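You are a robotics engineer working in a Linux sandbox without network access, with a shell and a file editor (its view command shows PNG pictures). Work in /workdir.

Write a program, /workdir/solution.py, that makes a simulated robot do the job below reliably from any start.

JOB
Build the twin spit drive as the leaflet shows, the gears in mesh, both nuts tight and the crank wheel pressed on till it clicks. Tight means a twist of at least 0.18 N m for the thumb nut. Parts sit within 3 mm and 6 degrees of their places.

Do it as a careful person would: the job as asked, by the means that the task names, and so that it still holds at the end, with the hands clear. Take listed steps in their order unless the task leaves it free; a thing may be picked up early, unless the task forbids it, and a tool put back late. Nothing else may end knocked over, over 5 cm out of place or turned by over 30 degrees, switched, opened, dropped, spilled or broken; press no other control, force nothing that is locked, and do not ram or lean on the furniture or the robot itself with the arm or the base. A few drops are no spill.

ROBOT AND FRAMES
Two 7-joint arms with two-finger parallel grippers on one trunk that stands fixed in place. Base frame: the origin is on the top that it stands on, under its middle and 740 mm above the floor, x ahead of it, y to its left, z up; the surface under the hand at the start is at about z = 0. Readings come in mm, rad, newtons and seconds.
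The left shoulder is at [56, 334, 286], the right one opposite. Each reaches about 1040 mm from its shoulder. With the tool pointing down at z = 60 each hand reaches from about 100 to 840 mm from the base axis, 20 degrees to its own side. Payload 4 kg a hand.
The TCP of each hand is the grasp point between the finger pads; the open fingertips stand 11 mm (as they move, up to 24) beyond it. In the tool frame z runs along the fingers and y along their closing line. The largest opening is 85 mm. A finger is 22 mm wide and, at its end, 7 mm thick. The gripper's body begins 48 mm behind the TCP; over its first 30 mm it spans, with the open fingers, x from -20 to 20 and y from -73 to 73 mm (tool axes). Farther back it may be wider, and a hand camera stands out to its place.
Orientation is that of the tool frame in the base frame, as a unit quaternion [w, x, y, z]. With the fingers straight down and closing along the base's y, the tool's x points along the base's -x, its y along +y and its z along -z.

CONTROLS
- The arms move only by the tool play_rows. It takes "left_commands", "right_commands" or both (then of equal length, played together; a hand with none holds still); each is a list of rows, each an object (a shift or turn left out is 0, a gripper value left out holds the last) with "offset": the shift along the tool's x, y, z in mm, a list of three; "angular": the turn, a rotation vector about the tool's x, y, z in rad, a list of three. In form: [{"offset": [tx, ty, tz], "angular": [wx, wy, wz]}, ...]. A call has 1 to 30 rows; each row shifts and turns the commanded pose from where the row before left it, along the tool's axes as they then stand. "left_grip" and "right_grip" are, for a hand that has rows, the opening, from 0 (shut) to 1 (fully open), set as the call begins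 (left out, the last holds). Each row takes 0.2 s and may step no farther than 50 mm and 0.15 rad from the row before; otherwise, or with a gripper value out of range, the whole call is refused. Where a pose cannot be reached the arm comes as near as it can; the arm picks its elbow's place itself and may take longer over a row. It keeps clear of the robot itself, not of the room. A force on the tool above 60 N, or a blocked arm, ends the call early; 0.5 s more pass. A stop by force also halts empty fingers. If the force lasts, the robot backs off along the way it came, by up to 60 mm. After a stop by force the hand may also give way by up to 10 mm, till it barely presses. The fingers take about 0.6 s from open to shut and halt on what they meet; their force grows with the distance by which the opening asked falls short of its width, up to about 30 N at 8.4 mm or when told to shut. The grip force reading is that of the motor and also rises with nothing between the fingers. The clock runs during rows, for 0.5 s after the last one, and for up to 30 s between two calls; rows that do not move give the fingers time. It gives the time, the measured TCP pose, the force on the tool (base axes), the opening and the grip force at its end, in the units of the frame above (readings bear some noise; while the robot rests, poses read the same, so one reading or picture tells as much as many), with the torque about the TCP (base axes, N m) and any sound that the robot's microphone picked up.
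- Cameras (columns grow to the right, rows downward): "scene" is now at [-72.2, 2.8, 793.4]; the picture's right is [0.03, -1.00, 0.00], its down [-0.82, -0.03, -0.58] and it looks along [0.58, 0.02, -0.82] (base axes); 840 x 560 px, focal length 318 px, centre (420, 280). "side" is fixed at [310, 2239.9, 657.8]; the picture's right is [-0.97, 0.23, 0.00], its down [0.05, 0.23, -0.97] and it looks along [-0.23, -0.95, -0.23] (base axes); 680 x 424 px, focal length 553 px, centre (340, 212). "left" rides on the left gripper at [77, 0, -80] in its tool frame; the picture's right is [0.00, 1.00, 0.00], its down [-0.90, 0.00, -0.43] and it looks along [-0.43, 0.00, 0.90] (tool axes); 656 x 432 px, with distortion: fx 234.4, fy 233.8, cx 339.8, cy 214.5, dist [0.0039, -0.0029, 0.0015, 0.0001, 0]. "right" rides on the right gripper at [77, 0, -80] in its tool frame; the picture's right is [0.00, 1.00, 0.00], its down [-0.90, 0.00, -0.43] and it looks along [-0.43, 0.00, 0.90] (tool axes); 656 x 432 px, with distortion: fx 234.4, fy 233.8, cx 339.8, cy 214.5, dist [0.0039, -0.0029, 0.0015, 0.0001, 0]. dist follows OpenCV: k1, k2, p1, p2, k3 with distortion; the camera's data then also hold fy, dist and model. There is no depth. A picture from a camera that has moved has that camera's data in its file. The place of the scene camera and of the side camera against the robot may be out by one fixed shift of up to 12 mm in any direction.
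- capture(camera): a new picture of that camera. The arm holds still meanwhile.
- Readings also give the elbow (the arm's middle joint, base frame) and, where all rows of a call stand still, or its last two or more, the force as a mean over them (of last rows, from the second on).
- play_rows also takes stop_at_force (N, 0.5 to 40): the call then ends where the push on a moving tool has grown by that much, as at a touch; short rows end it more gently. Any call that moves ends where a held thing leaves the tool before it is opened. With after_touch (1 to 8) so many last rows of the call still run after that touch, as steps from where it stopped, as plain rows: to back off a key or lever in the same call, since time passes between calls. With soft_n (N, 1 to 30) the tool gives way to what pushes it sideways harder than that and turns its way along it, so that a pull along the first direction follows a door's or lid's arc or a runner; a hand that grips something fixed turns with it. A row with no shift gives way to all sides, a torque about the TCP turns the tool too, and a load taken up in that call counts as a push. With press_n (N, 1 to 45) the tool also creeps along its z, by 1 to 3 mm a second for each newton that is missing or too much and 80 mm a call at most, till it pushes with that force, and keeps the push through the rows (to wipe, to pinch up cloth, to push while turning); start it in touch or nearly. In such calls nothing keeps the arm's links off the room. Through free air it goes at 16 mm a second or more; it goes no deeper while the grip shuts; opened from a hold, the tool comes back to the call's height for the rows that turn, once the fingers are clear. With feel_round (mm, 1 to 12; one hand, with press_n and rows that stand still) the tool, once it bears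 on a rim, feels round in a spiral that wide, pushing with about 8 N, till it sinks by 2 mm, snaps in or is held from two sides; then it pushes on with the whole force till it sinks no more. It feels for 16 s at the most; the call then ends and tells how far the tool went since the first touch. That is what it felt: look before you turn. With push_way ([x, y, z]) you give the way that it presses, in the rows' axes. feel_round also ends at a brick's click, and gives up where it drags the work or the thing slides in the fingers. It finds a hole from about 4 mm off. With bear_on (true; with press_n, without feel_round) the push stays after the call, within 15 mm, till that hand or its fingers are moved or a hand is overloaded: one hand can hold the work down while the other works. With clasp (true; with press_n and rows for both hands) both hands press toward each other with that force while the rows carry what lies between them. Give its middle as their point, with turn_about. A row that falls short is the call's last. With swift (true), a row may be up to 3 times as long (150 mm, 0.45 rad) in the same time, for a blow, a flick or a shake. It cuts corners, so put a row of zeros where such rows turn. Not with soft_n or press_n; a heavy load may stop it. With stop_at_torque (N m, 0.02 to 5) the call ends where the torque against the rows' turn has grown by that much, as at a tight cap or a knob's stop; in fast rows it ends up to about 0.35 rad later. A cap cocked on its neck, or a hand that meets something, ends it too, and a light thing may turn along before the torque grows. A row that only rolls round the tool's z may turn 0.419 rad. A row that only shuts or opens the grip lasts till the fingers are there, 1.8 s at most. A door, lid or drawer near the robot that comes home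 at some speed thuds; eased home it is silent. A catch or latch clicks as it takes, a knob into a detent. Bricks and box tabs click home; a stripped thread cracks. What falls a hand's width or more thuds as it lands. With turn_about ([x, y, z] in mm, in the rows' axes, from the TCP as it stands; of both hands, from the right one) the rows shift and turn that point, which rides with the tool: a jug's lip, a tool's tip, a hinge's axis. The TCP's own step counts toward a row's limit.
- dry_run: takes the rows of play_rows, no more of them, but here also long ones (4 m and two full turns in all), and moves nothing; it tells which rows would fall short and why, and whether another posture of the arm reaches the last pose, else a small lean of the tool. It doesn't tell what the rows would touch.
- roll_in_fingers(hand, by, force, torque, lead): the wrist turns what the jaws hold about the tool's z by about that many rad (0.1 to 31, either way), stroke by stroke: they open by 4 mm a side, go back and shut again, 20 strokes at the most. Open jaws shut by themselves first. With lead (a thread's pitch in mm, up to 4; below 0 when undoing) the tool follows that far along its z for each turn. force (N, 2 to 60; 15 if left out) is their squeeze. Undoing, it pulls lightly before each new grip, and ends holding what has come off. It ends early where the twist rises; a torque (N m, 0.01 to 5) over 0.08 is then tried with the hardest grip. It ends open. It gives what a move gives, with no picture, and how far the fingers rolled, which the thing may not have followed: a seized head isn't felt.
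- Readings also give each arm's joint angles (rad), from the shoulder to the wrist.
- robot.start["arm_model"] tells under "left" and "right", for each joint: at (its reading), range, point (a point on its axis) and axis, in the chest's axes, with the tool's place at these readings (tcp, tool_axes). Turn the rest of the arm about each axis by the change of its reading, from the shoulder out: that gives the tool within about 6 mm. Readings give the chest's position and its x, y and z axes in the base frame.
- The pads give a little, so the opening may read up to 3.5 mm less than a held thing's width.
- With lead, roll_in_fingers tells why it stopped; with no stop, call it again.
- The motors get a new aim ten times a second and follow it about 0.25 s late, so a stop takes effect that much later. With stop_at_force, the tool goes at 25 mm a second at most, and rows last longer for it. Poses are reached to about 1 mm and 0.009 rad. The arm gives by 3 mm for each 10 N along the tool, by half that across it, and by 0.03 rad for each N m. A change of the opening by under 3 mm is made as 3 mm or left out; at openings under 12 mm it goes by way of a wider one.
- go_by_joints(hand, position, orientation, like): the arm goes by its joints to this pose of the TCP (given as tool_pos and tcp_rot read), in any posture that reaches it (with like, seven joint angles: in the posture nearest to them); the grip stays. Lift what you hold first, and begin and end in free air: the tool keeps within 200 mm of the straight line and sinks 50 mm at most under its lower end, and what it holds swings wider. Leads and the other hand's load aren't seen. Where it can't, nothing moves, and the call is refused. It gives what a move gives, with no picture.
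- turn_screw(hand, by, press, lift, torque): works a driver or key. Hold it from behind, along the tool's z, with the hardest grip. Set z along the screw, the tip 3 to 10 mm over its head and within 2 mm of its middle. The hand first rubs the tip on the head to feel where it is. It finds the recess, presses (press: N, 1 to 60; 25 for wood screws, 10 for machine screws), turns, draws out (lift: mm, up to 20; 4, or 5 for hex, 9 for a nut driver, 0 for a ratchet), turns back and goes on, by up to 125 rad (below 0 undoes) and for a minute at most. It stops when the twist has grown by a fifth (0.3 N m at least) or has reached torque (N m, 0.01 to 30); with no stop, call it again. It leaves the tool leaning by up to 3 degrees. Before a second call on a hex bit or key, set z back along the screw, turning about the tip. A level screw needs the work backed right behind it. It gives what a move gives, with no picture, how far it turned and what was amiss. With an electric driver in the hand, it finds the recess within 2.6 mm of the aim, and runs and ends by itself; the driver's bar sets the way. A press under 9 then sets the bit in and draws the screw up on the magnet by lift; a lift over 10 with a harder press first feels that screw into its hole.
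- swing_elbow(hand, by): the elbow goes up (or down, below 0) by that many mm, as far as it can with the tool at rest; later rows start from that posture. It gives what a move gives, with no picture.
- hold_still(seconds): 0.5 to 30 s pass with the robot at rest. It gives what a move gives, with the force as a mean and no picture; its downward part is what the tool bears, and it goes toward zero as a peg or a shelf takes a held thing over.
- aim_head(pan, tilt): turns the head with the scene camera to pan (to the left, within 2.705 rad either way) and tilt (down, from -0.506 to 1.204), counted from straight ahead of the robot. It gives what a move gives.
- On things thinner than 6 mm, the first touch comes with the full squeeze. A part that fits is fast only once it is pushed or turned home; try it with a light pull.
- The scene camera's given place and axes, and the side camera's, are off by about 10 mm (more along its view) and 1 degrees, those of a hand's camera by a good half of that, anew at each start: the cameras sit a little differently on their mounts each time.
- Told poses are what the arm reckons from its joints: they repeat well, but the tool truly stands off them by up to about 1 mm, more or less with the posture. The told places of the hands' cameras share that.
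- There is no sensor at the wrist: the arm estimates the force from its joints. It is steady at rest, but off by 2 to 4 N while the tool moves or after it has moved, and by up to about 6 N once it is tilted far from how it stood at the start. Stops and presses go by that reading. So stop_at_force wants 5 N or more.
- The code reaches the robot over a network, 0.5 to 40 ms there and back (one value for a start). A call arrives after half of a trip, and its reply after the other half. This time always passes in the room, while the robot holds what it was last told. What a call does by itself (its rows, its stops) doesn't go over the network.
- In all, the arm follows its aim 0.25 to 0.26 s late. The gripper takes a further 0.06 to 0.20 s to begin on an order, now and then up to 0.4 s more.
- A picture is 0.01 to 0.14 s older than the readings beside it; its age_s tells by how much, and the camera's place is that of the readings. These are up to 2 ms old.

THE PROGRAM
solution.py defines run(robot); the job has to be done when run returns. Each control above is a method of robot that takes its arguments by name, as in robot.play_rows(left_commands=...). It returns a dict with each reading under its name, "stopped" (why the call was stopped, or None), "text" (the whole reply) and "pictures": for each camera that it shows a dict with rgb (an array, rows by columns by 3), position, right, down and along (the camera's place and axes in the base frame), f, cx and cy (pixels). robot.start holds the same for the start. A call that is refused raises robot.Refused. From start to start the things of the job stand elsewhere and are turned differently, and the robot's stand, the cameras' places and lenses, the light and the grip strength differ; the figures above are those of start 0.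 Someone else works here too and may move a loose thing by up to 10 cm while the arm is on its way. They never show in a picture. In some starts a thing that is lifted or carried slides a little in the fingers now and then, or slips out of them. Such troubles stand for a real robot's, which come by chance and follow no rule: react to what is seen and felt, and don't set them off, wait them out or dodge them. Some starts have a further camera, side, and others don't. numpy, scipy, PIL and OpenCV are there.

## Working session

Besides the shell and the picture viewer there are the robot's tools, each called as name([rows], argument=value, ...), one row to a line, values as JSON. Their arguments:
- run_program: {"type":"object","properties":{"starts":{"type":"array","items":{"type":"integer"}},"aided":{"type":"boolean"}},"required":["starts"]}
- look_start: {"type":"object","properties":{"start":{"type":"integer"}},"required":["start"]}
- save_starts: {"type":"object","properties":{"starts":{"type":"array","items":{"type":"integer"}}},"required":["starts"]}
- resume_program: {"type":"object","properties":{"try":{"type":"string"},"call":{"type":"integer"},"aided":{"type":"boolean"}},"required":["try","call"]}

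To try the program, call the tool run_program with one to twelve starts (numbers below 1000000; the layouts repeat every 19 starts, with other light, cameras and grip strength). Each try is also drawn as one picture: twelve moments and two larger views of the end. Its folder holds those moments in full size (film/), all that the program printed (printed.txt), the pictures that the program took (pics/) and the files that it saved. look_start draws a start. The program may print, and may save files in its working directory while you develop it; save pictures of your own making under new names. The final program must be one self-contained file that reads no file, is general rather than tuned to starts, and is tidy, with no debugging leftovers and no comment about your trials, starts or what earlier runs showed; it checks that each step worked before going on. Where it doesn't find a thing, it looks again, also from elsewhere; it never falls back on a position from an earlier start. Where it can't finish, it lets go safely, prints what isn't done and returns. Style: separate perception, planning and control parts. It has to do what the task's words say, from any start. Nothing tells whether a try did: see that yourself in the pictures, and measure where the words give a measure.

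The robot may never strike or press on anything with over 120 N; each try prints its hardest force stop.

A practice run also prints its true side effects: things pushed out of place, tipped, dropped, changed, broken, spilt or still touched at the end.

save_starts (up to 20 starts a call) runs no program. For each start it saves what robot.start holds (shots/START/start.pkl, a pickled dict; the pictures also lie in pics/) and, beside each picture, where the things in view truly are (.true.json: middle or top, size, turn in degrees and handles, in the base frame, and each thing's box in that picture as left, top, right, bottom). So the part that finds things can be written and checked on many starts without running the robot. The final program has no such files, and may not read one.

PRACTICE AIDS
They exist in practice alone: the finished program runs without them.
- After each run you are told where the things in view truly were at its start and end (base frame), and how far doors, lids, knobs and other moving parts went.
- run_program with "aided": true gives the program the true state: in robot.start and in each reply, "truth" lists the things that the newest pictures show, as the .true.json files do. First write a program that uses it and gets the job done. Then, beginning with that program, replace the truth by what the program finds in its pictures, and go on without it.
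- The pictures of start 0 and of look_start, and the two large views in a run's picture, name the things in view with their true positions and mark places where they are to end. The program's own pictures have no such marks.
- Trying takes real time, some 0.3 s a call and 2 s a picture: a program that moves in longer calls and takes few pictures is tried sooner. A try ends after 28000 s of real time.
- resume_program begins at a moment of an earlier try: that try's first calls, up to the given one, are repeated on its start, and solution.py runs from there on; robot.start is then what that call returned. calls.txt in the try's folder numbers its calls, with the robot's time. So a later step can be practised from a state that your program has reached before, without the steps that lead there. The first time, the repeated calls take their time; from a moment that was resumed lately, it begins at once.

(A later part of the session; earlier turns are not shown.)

```bash
cd /workdir; ls -la . src dev; wc -l src/*.py
```

```text
.:
total 108
drwxr-xr-x  9 agent agent  4096 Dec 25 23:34 .
drwxr-xr-x 22 root  root   4096 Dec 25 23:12 ..
drwxr-xr-x  2 agent agent  4096 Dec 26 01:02 dev
drwxr-xr-x  2 agent agent  4096 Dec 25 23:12 pics
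-rw-r--r--  1 agent agent  1648 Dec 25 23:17 plot_layouts.py
drwxr-xr-x 26 agent agent  4096 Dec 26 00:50 runs
drwxr-xr-x 40 agent agent  4096 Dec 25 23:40 shots
-rw-r--r--  1 agent agent 63365 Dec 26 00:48 solution.py
drwxr-xr-x  2 agent agent  4096 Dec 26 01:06 src
drwxr-xr-x  3 agent agent  4096 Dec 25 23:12 start0
drwxr-xr-x  2 agent agent  4096 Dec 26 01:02 v

dev:
total 168
drwxr-xr-x 2 agent agent 4096 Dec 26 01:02 .
drwxr-xr-x 9 agent agent 4096 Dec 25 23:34 ..
-rw-r--r-- 1 agent agent  327 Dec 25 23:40 c1.py
-rw-r--r-- 1 agent agent  767 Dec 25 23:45 c2.py
-rw-r--r-- 1 agent agent 1144 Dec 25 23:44 c3.py
-rw-r--r-- 1 agent agent  223 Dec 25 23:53 c4.py
-rw-r--r-- 1 agent agent  302 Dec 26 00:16 c5.py
-rw-r--r-- 1 agent agent 3599 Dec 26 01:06 common.py
-rw-r--r-- 1 agent agent  676 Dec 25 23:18 e1.py
-rw-r--r-- 1 agent agent 1352 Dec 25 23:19 e2.py
-rw-r--r-- 1 agent agent 4193 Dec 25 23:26 e3.py
-rw-r--r-- 1 agent agent 2653 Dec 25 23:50 e4.py
-rw-r--r-- 1 agent agent 2918 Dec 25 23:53 e5.py
-rw-r--r-- 1 agent agent 2819 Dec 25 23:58 e6.py
-rw-r--r-- 1 agent agent 2570 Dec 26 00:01 e7.py
-rw-r--r-- 1 agent agent 3798 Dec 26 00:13 e8.py
-rw-r--r-- 1 agent agent 2209 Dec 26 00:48 e9.py
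-rw-r--r-- 1 agent agent 1868 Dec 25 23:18 explib.py
-rw-r--r-- 1 agent agent 2483 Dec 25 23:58 explib2.py
-rw-r--r-- 1 agent agent  756 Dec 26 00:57 f1.py
-rw-r--r-- 1 agent agent 1188 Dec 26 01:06 f2.py
-rw-r--r-- 1 agent agent 1574 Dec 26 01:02 f3.py
-rw-r--r-- 1 agent agent  534 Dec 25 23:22 g0.py
-rw-r--r-- 1 agent agent  591 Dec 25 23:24 k0.py
-rw-r--r-- 1 agent agent 1622 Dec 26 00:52 logs.py
-rw-r--r-- 1 agent agent 2367 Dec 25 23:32 m1.py
-rw-r--r-- 1 agent agent 1671 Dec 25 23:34 m2.py
-rw-r--r-- 1 agent agent 1643 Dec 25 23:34 m3.py
-rw-r--r-- 1 agent agent 2745 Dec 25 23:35 m4.py
-rw-r--r-- 1 agent agent 1341 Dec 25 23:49 m5.py
-rw-r--r-- 1 agent agent 1190 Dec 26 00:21 mock.py
-rw-r--r-- 1 agent agent 2211 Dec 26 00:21 p1.py
-rw-r--r-- 1 agent agent 1140 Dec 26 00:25 p2.py
-rw-r--r-- 1 agent agent  845 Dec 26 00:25 p3.py
-rw-r--r-- 1 agent agent  731 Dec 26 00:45 rec.py
-rw-r--r-- 1 agent agent  183 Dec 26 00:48 s1.py
-rw-r--r-- 1 agent agent  500 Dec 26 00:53 s2.py
-rw-r--r-- 1 agent agent  715 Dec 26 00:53 s3.py
-rw-r--r-- 1 agent agent  358 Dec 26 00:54 s4.py
-rw-r--r-- 1 agent agent  769 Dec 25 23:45 t1.py
-rw-r--r-- 1 agent agent  987 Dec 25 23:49 t2.py

src:
total 104
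drwxr-xr-x 2 agent agent  4096 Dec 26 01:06 .
drwxr-xr-x 9 agent agent  4096 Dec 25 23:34 ..
-rw-r--r-- 1 agent agent   577 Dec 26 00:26 00_head.py
-rw-r--r-- 1 agent agent  3103 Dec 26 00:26 10_geometry.py
-rw-r--r-- 1 agent agent  8663 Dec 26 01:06 20_camera.py
-rw-r--r-- 1 agent agent  8731 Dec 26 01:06 21_fit.py
-rw-r--r-- 1 agent agent  7222 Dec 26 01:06 22_things.py
-rw-r--r-- 1 agent agent  7918 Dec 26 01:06 23_overview.py
-rw-r--r-- 1 agent agent 13292 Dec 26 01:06 30_table.py
-rw-r--r-- 1 agent agent  4717 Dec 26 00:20 40_kinematics.py
-rw-r--r-- 1 agent agent  7234 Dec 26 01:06 41_room.py
-rw-r--r-- 1 agent agent  9662 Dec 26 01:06 42_plans.py
-rw-r--r-- 1 agent agent  3413 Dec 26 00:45 50_rig.py
   20 src/00_head.py
  105 src/10_geometry.py
  191 src/20_camera.py
  176 src/21_fit.py
  162 src/22_things.py
  141 src/23_overview.py
  227 src/30_table.py
   90 src/40_kinematics.py
  135 src/41_room.py
  170 src/42_plans.py
   73 src/50_rig.py
 1490 total
```

```bash
cd /workdir; cat src/00_head.py src/10_geometry.py src/20_camera.py
```

```text
"""Builds the twin spit drive: gears, sleeves, bridge, thumb nuts and crank wheel, in the leaflet's order.

The file has five parts: geometry, perception, planning, control and the job itself.
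Lengths are in mm, angles in rad, forces in N; places are in the robot's base frame.
"""
import copy
import functools
import itertools
from dataclasses import dataclass, field

import cv2
import numpy as np
from scipy.sparse.csgraph import dijkstra
from scipy.spatial.distance import cdist
from scipy.spatial.transform import Rotation

HANDS = ("left", "right")
X, Y, Z = np.eye(3)


# ======================================================================================
# Geometry
# ======================================================================================

def unit(v):
    v = np.asarray(v, float)
    return v / np.maximum(norm(v), 1e-12)[..., None]


def norm(v):
    return np.sqrt(np.einsum("...i,...i", v, v))


def wrap(angle, period=2 * np.pi):
    """The angle nearest to zero that equals the given one up to whole periods."""
    return (angle + period / 2) % period - period / 2


def turn(vector):
    """Rotation matrix of a rotation vector."""
    return Rotation.from_rotvec(np.array(vector, float)).as_matrix()


def turn_vector(matrix):
    return Rotation.from_matrix(matrix).as_rotvec()


def turn_onto(a, b):
    """The smallest rotation that takes direction a to direction b."""
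    a, b = unit(a), unit(b)
    axis = np.cross(a, b)
    if norm(axis) < 1e-9:
        return np.eye(3) if a @ b > 0 else turn(np.pi * unit(np.cross(a, [0.6, 0.8, 0.01])))
    return turn(unit(axis) * np.arctan2(norm(axis), a @ b))


def heading(angle):
    return np.stack([np.cos(angle), np.sin(angle), np.zeros_like(angle, float)], -1)


def azimuth(v):
    return np.arctan2(v[..., 1], v[..., 0])


class Pose:
    """A rigid frame: its origin p and its axes as the columns of R."""

    def __init__(self, p=(0.0, 0.0, 0.0), R=None):
        self.p = np.array(p, float)
        self.R = np.eye(3) if R is None else np.array(R, float)

    def __matmul__(self, other):
        return Pose(self(other.p), self.R @ other.R)

    def __call__(self, points):
        return np.asarray(points, float) @ self.R.T + self.p

    def local(self, points):
        return (np.asarray(points, float) - self.p) @ self.R

    def inverse(self):
        return Pose(-self.p @ self.R, self.R.T)

    def shifted(self, by):
        return Pose(self.p + by, self.R)

    def raised(self, by):
        return self.shifted(Z * by)

    def at_height(self, z):
        return self.raised(z - self.p[2])

    def nudged(self, step):
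        """Shifted by step[:3] and turned by step[3:], both along its own axes."""
        return self @ Pose(step[:3], turn(step[3:6]))

    def spun(self, angle):
        return Pose(self.p, self.R @ turn(Z * angle))

    def towards(self, other, share):
        return Pose(self.p + share * (other.p - self.p), self.R @ turn(share * turn_vector(self.R.T @ other.R)))

    def gap(self, other):
        """Distance and angle to another frame."""
        return norm(other.p - self.p), norm(turn_vector(self.R.T @ other.R))

    @property
    def axis(self):
        return self.R[:, 2]

    @property
    def tilt(self):
        return float(np.arccos(np.clip(self.R[2, 2], -1, 1)))

    @property
    def yaw(self):
        return float(azimuth(self.R[:, 0]))


def pointing_down(yaw, pitch=0.0):
    """Tool axes for fingers that point down. The camera sits opposite to the yaw's direction;
    a positive pitch leans the hand away from the camera, which lifts the camera."""
    return turn(Z * yaw) @ turn(Y * pitch) @ np.diag([-1.0, 1.0, -1.0])


# ======================================================================================
# Perception: cameras and the fitting of shapes to edges
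# ======================================================================================

FULL_OPENING = 85.0
CAMERA_MOUNT = Pose([77, 0, -80], turn(Y * -0.4451) @ turn(Z * np.pi / 2))


def fingertip(opening):
    """How far the fingertips stand beyond the TCP: they swing on links as they close."""
    return 57.15 * np.sqrt(1 - (opening / 114.3 - 0.103) ** 2) - 32.85


def finger_boxes(opening):
    """Pads, finger links and knuckles as boxes (low corner, high corner) in the tool frame."""
    half, tip = opening / 2, fingertip(opening)
    one = [((-11, half, tip - 38), (11, half + 7.5, tip)),
           ((-8, half + 7, tip - 38), (8, half + 10, tip - 17)),
           ((-14, half + 2, tip - 70), (14, half + 22, tip - 36)),
           ((-20, max(0.0, half - 18), -60), (20, half + 33, tip - 52))]
    return one + [((lo[0], -hi[1], lo[2]), (hi[0], -lo[1], hi[2])) for lo, hi in one]


def box_corners(low, high):
    return np.array(np.meshgrid(*zip(low, high)), float).reshape(3, -1).T


class Lens:
    """How a camera truly sits against its told place, and how it renders the table's wood."""

    def __init__(self):
        self.error = np.zeros(6)
        self.calibrated = False
        self.woods = []

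    def learn_wood(self, rgb):
        r, g, b = np.moveaxis(rgb[::4, ::4].astype(float) + 1, 2, 0)
        warm = (r > 150) & (g / r > 0.72) & (g / r < 0.97) & (b / g > 0.55) & (b / g < 0.82)
        if warm.any():
            self.woods.append(rgb[::4, ::4][warm & (g >= np.percentile(g[warm], 40))])

    @property
    def wood(self):
        return np.median(np.concatenate(self.woods + [[[225, 195, 145]]]), 0).astype(np.float32)


class View:
    """One picture with its camera's data. A hand's picture knows the opening of its fingers."""

    def __init__(self, picture, lens, opening=None):
        self.rgb = np.ascontiguousarray(picture["rgb"])
        self.told = Pose(picture["position"], np.column_stack([picture[k] for k in ("right", "down", "along")]))
        self.focal = np.array([picture["f"], picture.get("fy", picture["f"])])
        self.middle = np.array([picture["cx"], picture["cy"]])
        self.dist = np.array(picture.get("dist", np.zeros(5)), float)
        self.lens, self.opening, self.screens = lens, opening, []
        self._cache = {}
        if len(lens.woods) < 5:
            lens.learn_wood(self.rgb)

    def _kept(self, key, make):
        if key not in self._cache:
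            self._cache[key] = make()
        return self._cache[key]

    @property
    def pose(self):
        return self._kept(("pose", self.lens.error.tobytes()), lambda: self.told.nudged(self.lens.error))

    @property
    def tool(self):
        return self.told @ CAMERA_MOUNT.inverse()

    def project(self, points, pose=None):
        seen = (pose or self.pose).local(points)
        depth = np.maximum(seen[..., 2], 1.0)
        x, y = np.clip(seen[..., 0] / depth, -3, 3), np.clip(seen[..., 1] / depth, -3, 3)
        k1, k2, p1, p2, k3 = self.dist
        r2 = np.minimum(x * x + y * y, 3.2)
        gain = 1 + r2 * (k1 + r2 * (k2 + r2 * k3))
        bent = [x * gain + 2 * p1 * x * y + p2 * (r2 + 2 * x * x), y * gain + p1 * (r2 + 2 * y * y) + 2 * p2 * x * y]
        return np.where(seen[..., 2:] > 1, np.stack(bent, -1) * self.focal + self.middle, -1e3)

    def scale(self, point):
        """Pixels for a millimetre at that point."""
        return self.focal[0] / max(self.pose.local(point)[2], 1.0)

    @property
    def clear(self):
        """1 for each pixel that neither the hand's own fingers nor the screens cover."""
        return self._kept(("clear", self.lens.calibrated, self.lens.error.tobytes()), self._find_clear)

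    def _find_clear(self):
        boxes = [] if self.opening is None else finger_boxes(self.opening) + [((-24, -45, -60), (24, 45, -44))]
        covered = self.cover([self.tool(box_corners(*box)) for box in boxes] + self.screens, 2 if self.lens.calibrated else 12)
        covered[[0, 1, -2, -1]] = covered[:, [0, 1, -2, -1]] = 1
        return 1 - covered

    def shows(self, points):
        return sample(self.clear, self.project(points), cv2.INTER_NEAREST) > 0

    @property
    def slopes(self):
        """Colour gradients along the rows and the columns, raised where the picture is dark."""
        return self._kept("slopes", lambda: self._find_slopes(0.7))

    @property
    def grain(self):
        """The broad edges: the products xx, xy and yy of the blurred gradients, scaled to at most 1."""
        def products():
            dx, dy = self._find_slopes(1.2)
            tensor = cv2.GaussianBlur(np.dstack([(dx * dx).sum(2), (dx * dy).sum(2), (dy * dy).sum(2)]), (0, 0), 0.8)
            return tensor / (tensor[..., :1] + tensor[..., 2:] + 5.0 ** 2)
        return self._kept("grain", products)

    def _find_slopes(self, blur):
        smooth = cv2.GaussianBlur(self.rgb.astype(np.float32), (0, 0), blur)
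        gain = 10 / np.sqrt(cv2.GaussianBlur(smooth.max(2), (0, 0), 6) + 12)[..., None]
        return [cv2.Scharr(smooth, cv2.CV_32F, *order) / 32 * gain for order in ((1, 0), (0, 1))]

    @property
    def colours(self):
        """For each named colour, how well each pixel suits it, from 0 to 1."""
        return self._kept("colours", lambda: name_colours(self.rgb, self.lens.wood))

    def cover(self, solids, grow=0):
        """1 for each pixel that one of these convex sets of points covers."""
        covered = np.zeros(self.rgb.shape[:2], np.uint8)
        for corners in solids:
            ahead = corners[self.pose.local(corners)[:, 2] > 5]
            if len(ahead) > 2:
                cv2.fillConvexPoly(covered, cv2.convexHull(np.round(self.project(ahead)).astype(np.int32)), 1)
        return cv2.dilate(covered, np.ones((2 * grow + 1,) * 2, np.uint8))

    def without_fingers(self):
        """The same view with the fingers treated as part of the scene."""
        twin = copy.copy(self)
        twin.opening, twin._cache = None, {"slopes": self.slopes}
        return twin

    def behind(self, things):
        """The same view with what these things cover left out."""
        twin = copy.copy(self)
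        twin.screens, twin._cache = [solid for thing in things for solid in thing.solids], {"slopes": self.slopes}
        return twin

    def would_show(self, tool, points):
        """Which points this hand's camera would see with the tool elsewhere."""
        return self.shows(self.tool(tool.local(points)))

    def tinted(self, colour):
        """The same view with nothing in it but the patches of one colour."""
        twin = copy.copy(self)
        twin.rgb = cv2.GaussianBlur(np.dstack([self.colours[colour] * 120] * 3), (0, 0), 1.0)
        twin._cache = {}
        return twin


def ramp(value, zero, one):
    return np.clip((value - zero) / (one - zero), 0, 1)


def name_colours(rgb, wood):
    """Colours are judged against the table's wood, which takes out the light and the camera's cast."""
    smooth = cv2.GaussianBlur(rgb.astype(np.float32), (0, 0), 0.8)
    logs = np.log((smooth + 6) / (wood + 6))
    glare = ramp(smooth[..., 1], wood[1], 250)
    red = (logs[..., 0] - logs[..., 1]) * (1 - glare)
    blue = logs[..., 2] - logs[..., 1] - 0.08 * glare
    light = np.exp(logs.max(2))
    lit = ramp(light, 0.1, 0.2)
    grey = ramp(blue - 0.3 * red, 0.06, 0.13) * ramp(blue - red, 0.85, 0.65) * ramp(np.abs(red + 0.03), 0.27, 0.18)
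    return {
        "blue": ramp(blue, 0.3, 0.42) * ramp(red, -0.2, -0.32) * ramp(light, 0.2, 0.4),
        "green": ramp(red, -0.16, -0.26) * ramp(blue + 0.35 * red, 0.18, 0.08) * ramp(blue, -0.5, -0.3) * lit,
        "red": ramp(red, 0.3, 0.45) * ramp(blue + 0.4 * red, -0.1, 0.1) * lit,
        "yellow": ramp(blue + ramp(light, 0.7, 0.25) * 0.45, -0.25, -0.5) * ramp(red, 0.42, 0.3) * lit,
        "white": grey * ramp(light, 0.45, 0.7),
        "black": np.maximum(ramp(light, 0.36, 0.2), grey * ramp(light, 0.9, 0.7)),
        "wood": (ramp(np.abs(red), 0.2, 0.12) * ramp(blue - 0.3 * red, 0.13, 0.06) * ramp(blue, -0.55, -0.35)
                 * ramp(light, 0.3, 0.5))}


def sample(image, pixels, how=cv2.INTER_LINEAR):
    """The image's values at these pixels, zero outside it."""
    flat = np.asarray(pixels, np.float32).reshape(-1, 2)
    padded = np.concatenate([flat, np.zeros((-len(flat) % 256 or 256, 2), np.float32)]).reshape(-1, 256, 2)
    values = cv2.remap(image, padded, None, how).reshape(-1, *image.shape[2:])[:len(flat)]
    return values.reshape(pixels.shape[:-1] + image.shape[2:])
```

```bash
cd /workdir; cat src/21_fit.py src/22_things.py
```

```text
class Prism:
    """A star-shaped outline drawn up from one height to another, or a hole of that shape."""

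    def __init__(self, outline, low, high, centre=(0, 0), hole=False, ends="low high", fine=False, square=False):
        """ends: which rims show as edges. fine: its side lines don't. square: the outline is a rectangle."""
        self.outline = np.array(outline, float)
        self.low, self.high, self.centre = low, high, np.array(centre, float)
        self.hole, self.ends, self.fine, self.square = hole, ends, fine, square
        self.tangents = unit(np.roll(self.outline, -1, 0) - np.roll(self.outline, 1, 0))
        self.normals = self.tangents[:, ::-1] * [1, -1]
        self.angles, self.radii = azimuth(self.outline), norm(self.outline)

    @classmethod
    def round(cls, radius, low, high, lobes=0, depth=0.0, spacing=1.5, **more):
        angles = np.linspace(0, 2 * np.pi, 4 * lobes or int(max(6.3 * radius, 30) / spacing), endpoint=False)
        radii = radius - depth * (1 - np.cos(lobes * angles)) / 2
        return cls(heading(angles)[:, :2] * radii[:, None], low, high, **more)

    @classmethod
    def block(cls, length, width, low, high, spacing=5, **more):
        corners = np.array([[1, -1], [1, 1], [-1, 1], [-1, -1], [1, -1]]) * [length / 2, width / 2]
        sides = [np.linspace(a, b, int(norm(b - a) / spacing) + 1, endpoint=False) for a, b in zip(corners, corners[1:])]
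        return cls(np.concatenate(sides), low, high, square=True, **more)

    def distance(self, points):
        """Signed distance from the box or the cylinder round the prism."""
        flat = points[..., :2] - self.centre
        wide = np.abs(flat) - self.outline.max(0) if self.square else norm(flat)[..., None] - self.radii.max()
        beyond = np.concatenate([wide, np.abs(points[..., 2:] - (self.low + self.high) / 2) - (self.high - self.low) / 2], -1)
        return norm(np.maximum(beyond, 0)) + np.minimum(beyond.max(-1), 0)

    def holds(self, points, slack=0.0):
        inside = self.distance(points) < slack
        if not self.square:
            flat = points[inside][:, :2] - self.centre
            inside[inside] = norm(flat) < np.interp(azimuth(flat), self.angles, self.radii, period=2 * np.pi) + slack
        return inside

    def corners(self):
        flat = self.outline + self.centre
        return np.concatenate([np.column_stack([flat, np.full(len(flat), z)]) for z in (self.low, self.high)])

    def edges(self, eye):
        """Points and directions of the rims and side lines that face an eye."""
        flat = self.outline + self.centre
        facing = ((eye[:2] - flat) * self.normals).sum(1) > 0
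        points, tangents = [np.zeros((0, 3))], [np.zeros((0, 3))]
        for end, z, open_to_eye in (("low", self.low, eye[2] < self.low), ("high", self.high, eye[2] > self.high)):
            keep = (facing & (not self.hole)) | open_to_eye
            if end in self.ends:
                points.append(np.column_stack([flat[keep], np.full(keep.sum(), z)]))
                tangents.append(np.column_stack([self.tangents[keep], np.zeros(keep.sum())]))
        if not self.hole and not self.fine:
            heights = np.arange(self.low + 1.5, self.high - 1, 1.5)
            for i in np.flatnonzero(facing != np.roll(facing, 1)):
                points.append(np.column_stack([np.tile((flat[i] + flat[i - 1]) / 2, (len(heights), 1)), heights]))
                tangents.append(np.tile(Z, (len(heights), 1)))
        return np.concatenate(points), np.concatenate(tangents)


class Shape:
    """A thing made of prisms, in its own frame with z up from its foot."""

    def __init__(self, *prisms):
        self.prisms = prisms
        self.solids, self.holes = [p for p in prisms if not p.hole], [p for p in prisms if p.hole]
        self.corners = np.concatenate([p.corners() for p in self.solids])

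    def distance(self, points):
        return np.min([p.distance(points) for p in self.solids], 0)

    def holds(self, points, slack=0.0):
        inside = np.any([p.holds(points, slack) for p in self.solids], 0)
        for hole in self.holes:
            inside &= ~hole.holds(points, -slack)
        return inside

    def edges(self, eye):
        points, tangents = (np.concatenate(a) for a in zip(*(p.edges(eye) for p in self.prisms)))
        sight = points[:, None] + unit(eye - points)[:, None] * np.geomspace(1.5, 70, 18)[:, None]
        free = ~self.holds(sight, -0.3).any(1)
        return points[free], tangents[free]


class Wires:
    """Straight edges that are always in view."""

    def __init__(self, segments):
        lines = [np.linspace(a, b, int(norm(b - a)) + 1) for a, b in np.array(segments, float)]
        self.points = np.concatenate(lines)
        self.tangents = np.concatenate([np.tile(unit(line[1] - line[0]), (len(line), 1)) for line in lines])

    def edges(self, _eye):
        return self.points, self.tangents


@dataclass
class Matches:
    """Points of a shape, with the edges that one view shows near them."""
    view: View
    points: np.ndarray
    pixels: np.ndarray
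    normals: np.ndarray
    weights: np.ndarray

    def misses(self, pose, camera=None):
        return ((self.view.project(pose(self.points), camera) - self.pixels) * self.normals).sum(1)


def drawn_edges(view, shape, pose):
    """The points of a shape's edges that a view should show, with their pixels and the ways along and across."""
    points, tangents = shape.edges(pose.local(view.pose.p))
    keep = view.shows(pose(points))
    points, tangents = points[keep], tangents[keep]
    pixels = view.project(pose(points))
    along = unit(view.project(pose(points + 0.2 * tangents)) - pixels)
    return points, pixels, along, along[:, ::-1] * [1, -1]


def match_edges(view, shape, pose, reach):
    """Searches across each visible edge of the shape, up to reach pixels, for an edge in the picture."""
    points, pixels, along, normals = drawn_edges(view, shape, pose)
    steps = np.arange(-reach - 0.5, reach + 0.6, 0.5)
    line = pixels[:, None] + steps[:, None] * normals[:, None]
    dx, dy = (sample(slope, line, cv2.INTER_CUBIC) for slope in view.slopes)
    across, lengthwise = (norm(dx * d[:, :1, None] + dy * d[:, 1:, None]) for d in (normals, along))
    strength = np.maximum(across - lengthwise, 0)[:, 1:-1]
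    peak = (across[:, 1:-1] >= across[:, 2:]) & (across[:, 1:-1] > across[:, :-2])
    best = np.argmax(peak * np.sqrt(strength) * np.exp(-(steps[1:-1] / reach) ** 2), 1)
    rows = np.arange(len(points))
    before, at, after = (across[rows, best + k] for k in range(3))
    offset = steps[best + 1] + 0.25 * (before - after) / np.minimum(before - 2 * at + after, -1e-6)
    strength = (peak * strength)[rows, best]
    weights = strength ** 2 / (strength ** 2 + 4.0 ** 2)
    return Matches(view, points, pixels + np.clip(offset, -reach, reach)[:, None] * normals, normals, weights)


def descend(residuals, start, weights, tolerance, prior, rounds=3):
    """Robust Gauss-Newton steps; prior gives residuals that are never discounted."""
    x = np.array(start, float)
    for _ in range(rounds):
        r, p = residuals(x), prior(x)
        tries = x + 1e-4 * np.eye(len(x))
        J = np.column_stack([residuals(t) - r for t in tries]) / 1e-4
        K = np.column_stack([prior(t) - p for t in tries]) / 1e-4
        w = weights / (1 + (r / tolerance) ** 2) ** 2
        H = J.T @ (J * w[:, None]) + K.T @ K + 1e-6 * np.eye(len(x))
        x -= np.linalg.solve(H, J.T @ (w * r) + K.T @ p)
    return x


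def agreement(matches, pose, tolerance=1.0):
    """The share of a shape's visible edges that the pictures bear out."""
    values = [m.weights * np.exp(-(m.misses(pose) / tolerance) ** 2) for m in matches]
    return float(np.concatenate(values).sum() / max(sum(map(len, values)), 25))


def fit_shape(views, shape, pose, give, reaches=(3, 3, 2, 2), about=None):
    """Moves a shape onto its edges in the views. give: how far it may shift along and turn about the axes
    of a frame, which is its own unless one is given. Returns the pose and its agreement."""
    about, give = about or pose, np.array(give, float)
    free, within = np.eye(6)[give > 0], about.inverse() @ pose
    step = np.zeros(len(free))
    for reach in reaches:
        matches = [match_edges(v, shape, pose, reach) for v in views]

        def misses(x):
            moved = about.nudged(x @ free) @ within
            return np.concatenate([m.misses(moved) for m in matches])

        step = descend(misses, step, np.concatenate([m.weights for m in matches]), 0.6 * reach,
                       lambda x: x / give[give > 0], rounds=2)
        pose = about.nudged(step @ free) @ within
    return pose, agreement(matches, pose)


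# ======================================================================================
# Perception: the things of the job
# ======================================================================================

PLATE_TOP, PIN_TOP, STUD_TOP, BOARD_TOP = 15.0, 36.6, 60.0, 10.0
DRIVE_PIN = (0.0, -4.0)
SPIT_PINS = ((78.6, -4.0), (-78.6, -4.0))
IDLER_PINS = ((39.3, 20.0), (-39.3, 20.0))
STUDS = ((124.0, -4.0), (-124.0, -4.0))


def toothed_disc(count, root, tip):
    flank = np.column_stack([np.linspace(root + 0.6, tip - 0.3, 4), [2.2, 2.15, 1.7, 0.7]])
    gap = root * heading(2 * np.pi / count * np.array([0.4, 0.6]))[:, :2]
    tooth = np.concatenate([flank * [1, -1], [[tip, 0]], flank[::-1], gap])
    outline = [tooth @ turn(Z * 2 * np.pi * k / count)[:2, :2].T for k in range(count)]
    return Prism(np.concatenate(outline), 0.5, 9.3, fine=True)


def bore(radius, height, centre=(0, 0)):
    return Prism.round(radius, 0, height, centre=centre, hole=True)


def post(radius, low, high, centre):
    """A small upright of which only the top shows clearly."""
    return Prism.round(radius, low, high, centre=centre, ends="high", fine=True)


def unseen(prism):
    prism.ends, prism.fine = "", True
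    return prism


@dataclass(eq=False)
class Kind:
    """A kind of thing: its shape, its look, and how the fingers take it."""
    name: str
    shape: Shape
    colours: dict = field(default_factory=dict)     # what each colour within its outline counts for
    count: int = 1
    period: float = 0.0                             # the turn after which it looks the same; 0 if it is round
    width: float = 0.0                              # across the place where it is gripped
    grip_top: float = 0.0                           # where that place ends
    grip_levels: tuple = ()                         # how far down the fingertips may reach on it, best first
    reversible: bool = False                        # whether it is the same upside down

    @property
    def height(self):
        return self.shape.corners[:, 2].max()

    @property
    def radius(self):
        return norm(self.shape.corners[:, :2]).max()

    @property
    def flip(self):
        return Pose(Z * self.height, turn(X * np.pi))

    @property
    def teeth(self):
        return round(2 * np.pi / self.period) if 0 < self.period < 1 else 0

    def rough(self):
        """Its shape without teeth and knobs, which is the same all round."""
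        return Shape(*[Prism.round(p.radii.mean(), p.low, p.high, hole=p.hole, ends=p.ends, fine=p.fine, spacing=3)
                       for p in self.shape.prisms if not p.centre.any()])

    @property
    def body(self):
        """The middle of its widest piece."""
        return Z * (self.shape.solids[0].low + self.shape.solids[0].high) / 2


PLATE_OUTLINE = Shape(Prism.block(289.0, 103.6, 6.0, 13.2, fine=True))
PLATE = Kind("plate", Shape(
    *PLATE_OUTLINE.prisms, unseen(Prism.block(285, 99.6, 0, PLATE_TOP - 0.5)),
    post(9.0, 13, 14.8, DRIVE_PIN),
    *[post(2.35, 13, PIN_TOP, pin) for pin in (DRIVE_PIN, *SPIT_PINS, *IDLER_PINS)],
    *[unseen(Prism.round(4.0, 13, PIN_TOP - 4, centre=pin)) for pin in (DRIVE_PIN, *SPIT_PINS, *IDLER_PINS)],
    *[post(3.0, 13, STUD_TOP, stud) for stud in STUDS],
    *[unseen(Prism.round(4.0, 13, STUD_TOP - 1.5, centre=stud)) for stud in STUDS],
    *[post(3.2, 13, 15.0, (x, y)) for x in (-134.3, 134.3) for y in (-42, 42)]))
GEAR_BOARD = Kind("gear board", Shape(
    Prism.block(262, 190, 0, 8.8, fine=True, ends="high"), unseen(Prism.block(259, 187, 0, BOARD_TOP)),
    *[post(2.6, 8, 18, peg) for peg in ((-45.5, 49), (45.5, 49), (-92, -50), (0, -50), (92, -50))]))
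BRIDGE_BOARD = Kind("bridge board", Shape(
    Prism.block(270, 190, 0, 8.8, fine=True, ends="high"), unseen(Prism.block(267, 187, 0, BOARD_TOP)),
    *[post(2.6, 8, 18, peg) for peg in ((-87.3, -5), (-33.3, -5), (-87.3, -56.7), (-33.3, -56.7), (45, -34.3))],
    *[Prism.block(10, 56, 8, 20, spacing=3, centre=(x, 58), fine=True, ends="high") for x in (-101, 101)]))

RED = {"red": 1}
GOLD = {"yellow": 1, "wood": 0.7}
BRASS = {"yellow": 1, "wood": 0.7, "white": 0.5}
DARK = {"black": 1, "white": 0.5}
PALE = {"white": 1, "wood": 0.8}
DRIVE_GEAR = Kind("drive gear", Shape(
    toothed_disc(16, 23.7, 30.6), Prism.round(11, 9.3, 36.2), Prism.round(5, 36.2, 46.5, ends=""),
    post(3.4, 46, 49.6, (0, 0))),
    RED, 1, np.pi / 8, 22.0, 36, (13, 18, 23))
SPIT_GEAR = Kind("spit gear", Shape(
    toothed_disc(16, 23.7, 30.8), Prism.round(11, 9.3, 39.2), bore(4.25, 40.7)),
    PALE, 2, np.pi / 8, 22.0, 39, (13, 18, 23))
IDLER = Kind("idler gear", Shape(
    toothed_disc(10, 13.3, 20.3), Prism.round(8.6, 9.3, 22.7), bore(4.25, 24.2)),
    GOLD, 2, np.pi / 5, 17.2, 23, (11.8, 14))
SLEEVE = Kind("spacer sleeve", Shape(Prism.round(9, 0, 25.1), bore(5.3, 25.1)), DARK, 2, 0.0, 18.0, 25, (7, 11, 3), True)
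BRIDGE = Kind("bearing bridge", Shape(
    Prism.block(276.6, 42.3, 0, 8, fine=True, ends="high"),
    *[bore(11.85, 8, (x, 0)) for x in (-78.6, 0, 78.6)], *[bore(4.67, 8, (x, 0)) for x in (-124, 124)]),
    PALE, 1, np.pi, 42.3, 8, (-4, -1.5), True)
NUT = Kind("thumb nut", Shape(Prism.round(13.8, 4, 14), Prism.round(7.5, 0, 4, ends="low"), bore(3.95, 14)),
           BRASS, 2, 0.0, 27.6, 14, (4, 2.5, 6))
CRANK = Kind("crank wheel", Shape(
    Prism.round(25.8, 0, 12.3, lobes=14, depth=1.3, fine=True), bore(5.0, 12.3),
    Prism.round(5.8, 12.3, 32.5, centre=(17, 0))),
    DARK, 1, 2 * np.pi, 51.9, 12.3, (2.5, 4.5))
BOARD_PARTS = {GEAR_BOARD: (DRIVE_GEAR, SPIT_GEAR, IDLER), BRIDGE_BOARD: (BRIDGE, CRANK, NUT, SLEEVE)}

LEAFLET_SHEET = np.array([[-210, -96.5, 0], [210, -96.5, 0], [210, 56.5, 265], [-210, 56.5, 265]])


def pad_edges(opening, outline_only):
    """The edges of both finger pads that the hand's camera sees, in the tool frame."""
    edges = [((11, 6.95, -12), (11, 6.95, -4)), ((-10.35, 0, -34), (-10.35, 0, -6)),
             ((-6, 0, 0), (6, 0, 0)), ((10.5, 1.5, -2.1), (10.5, 6, -2.1))]
    if not outline_only:
        edges += [((11, 1.92, -35), (11, 1.92, -5)), ((11, 2, -37), (11, 6, -37)), ((-8, 0, -37.4), (8, 0, -37.4))]
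    edges = np.array(edges) + [0, opening / 2, fingertip(opening)]
    return Wires(np.concatenate([edges, edges * [1, -1, 1]]))


@dataclass(eq=False)
class Thing:
    kind: Kind
    pose: Pose
    fitted: bool = False

    @property
    def centre(self):
        return self.pose(self.kind.body)

    @property
    def corners(self):
        return self.pose(self.kind.shape.corners)

    @property
    def solids(self):
        return [self.pose(prism.corners()) for prism in self.kind.shape.solids]

    def distance(self, points):
        return self.kind.shape.distance(self.pose.local(points))


def leaflet_distance(pose, points):
    """A lower bound of the distance from the leaflet and its stand."""
    x, y, z = np.moveaxis(pose.local(points), -1, 0)
    front = np.max([0.5 * z - 0.866 * (y + 96.5), z - 265, 0.989 * (y - 96.5) + 0.149 * z,
                    0.707 * (z + y - 321.5), 0.87 * (z - 265) - 0.5 * (y - 56.5)], 0)
    return np.where(front > 0, np.hypot(front, np.maximum(np.abs(x) - 210, 0)), np.maximum(front, np.abs(x) - 210))
```

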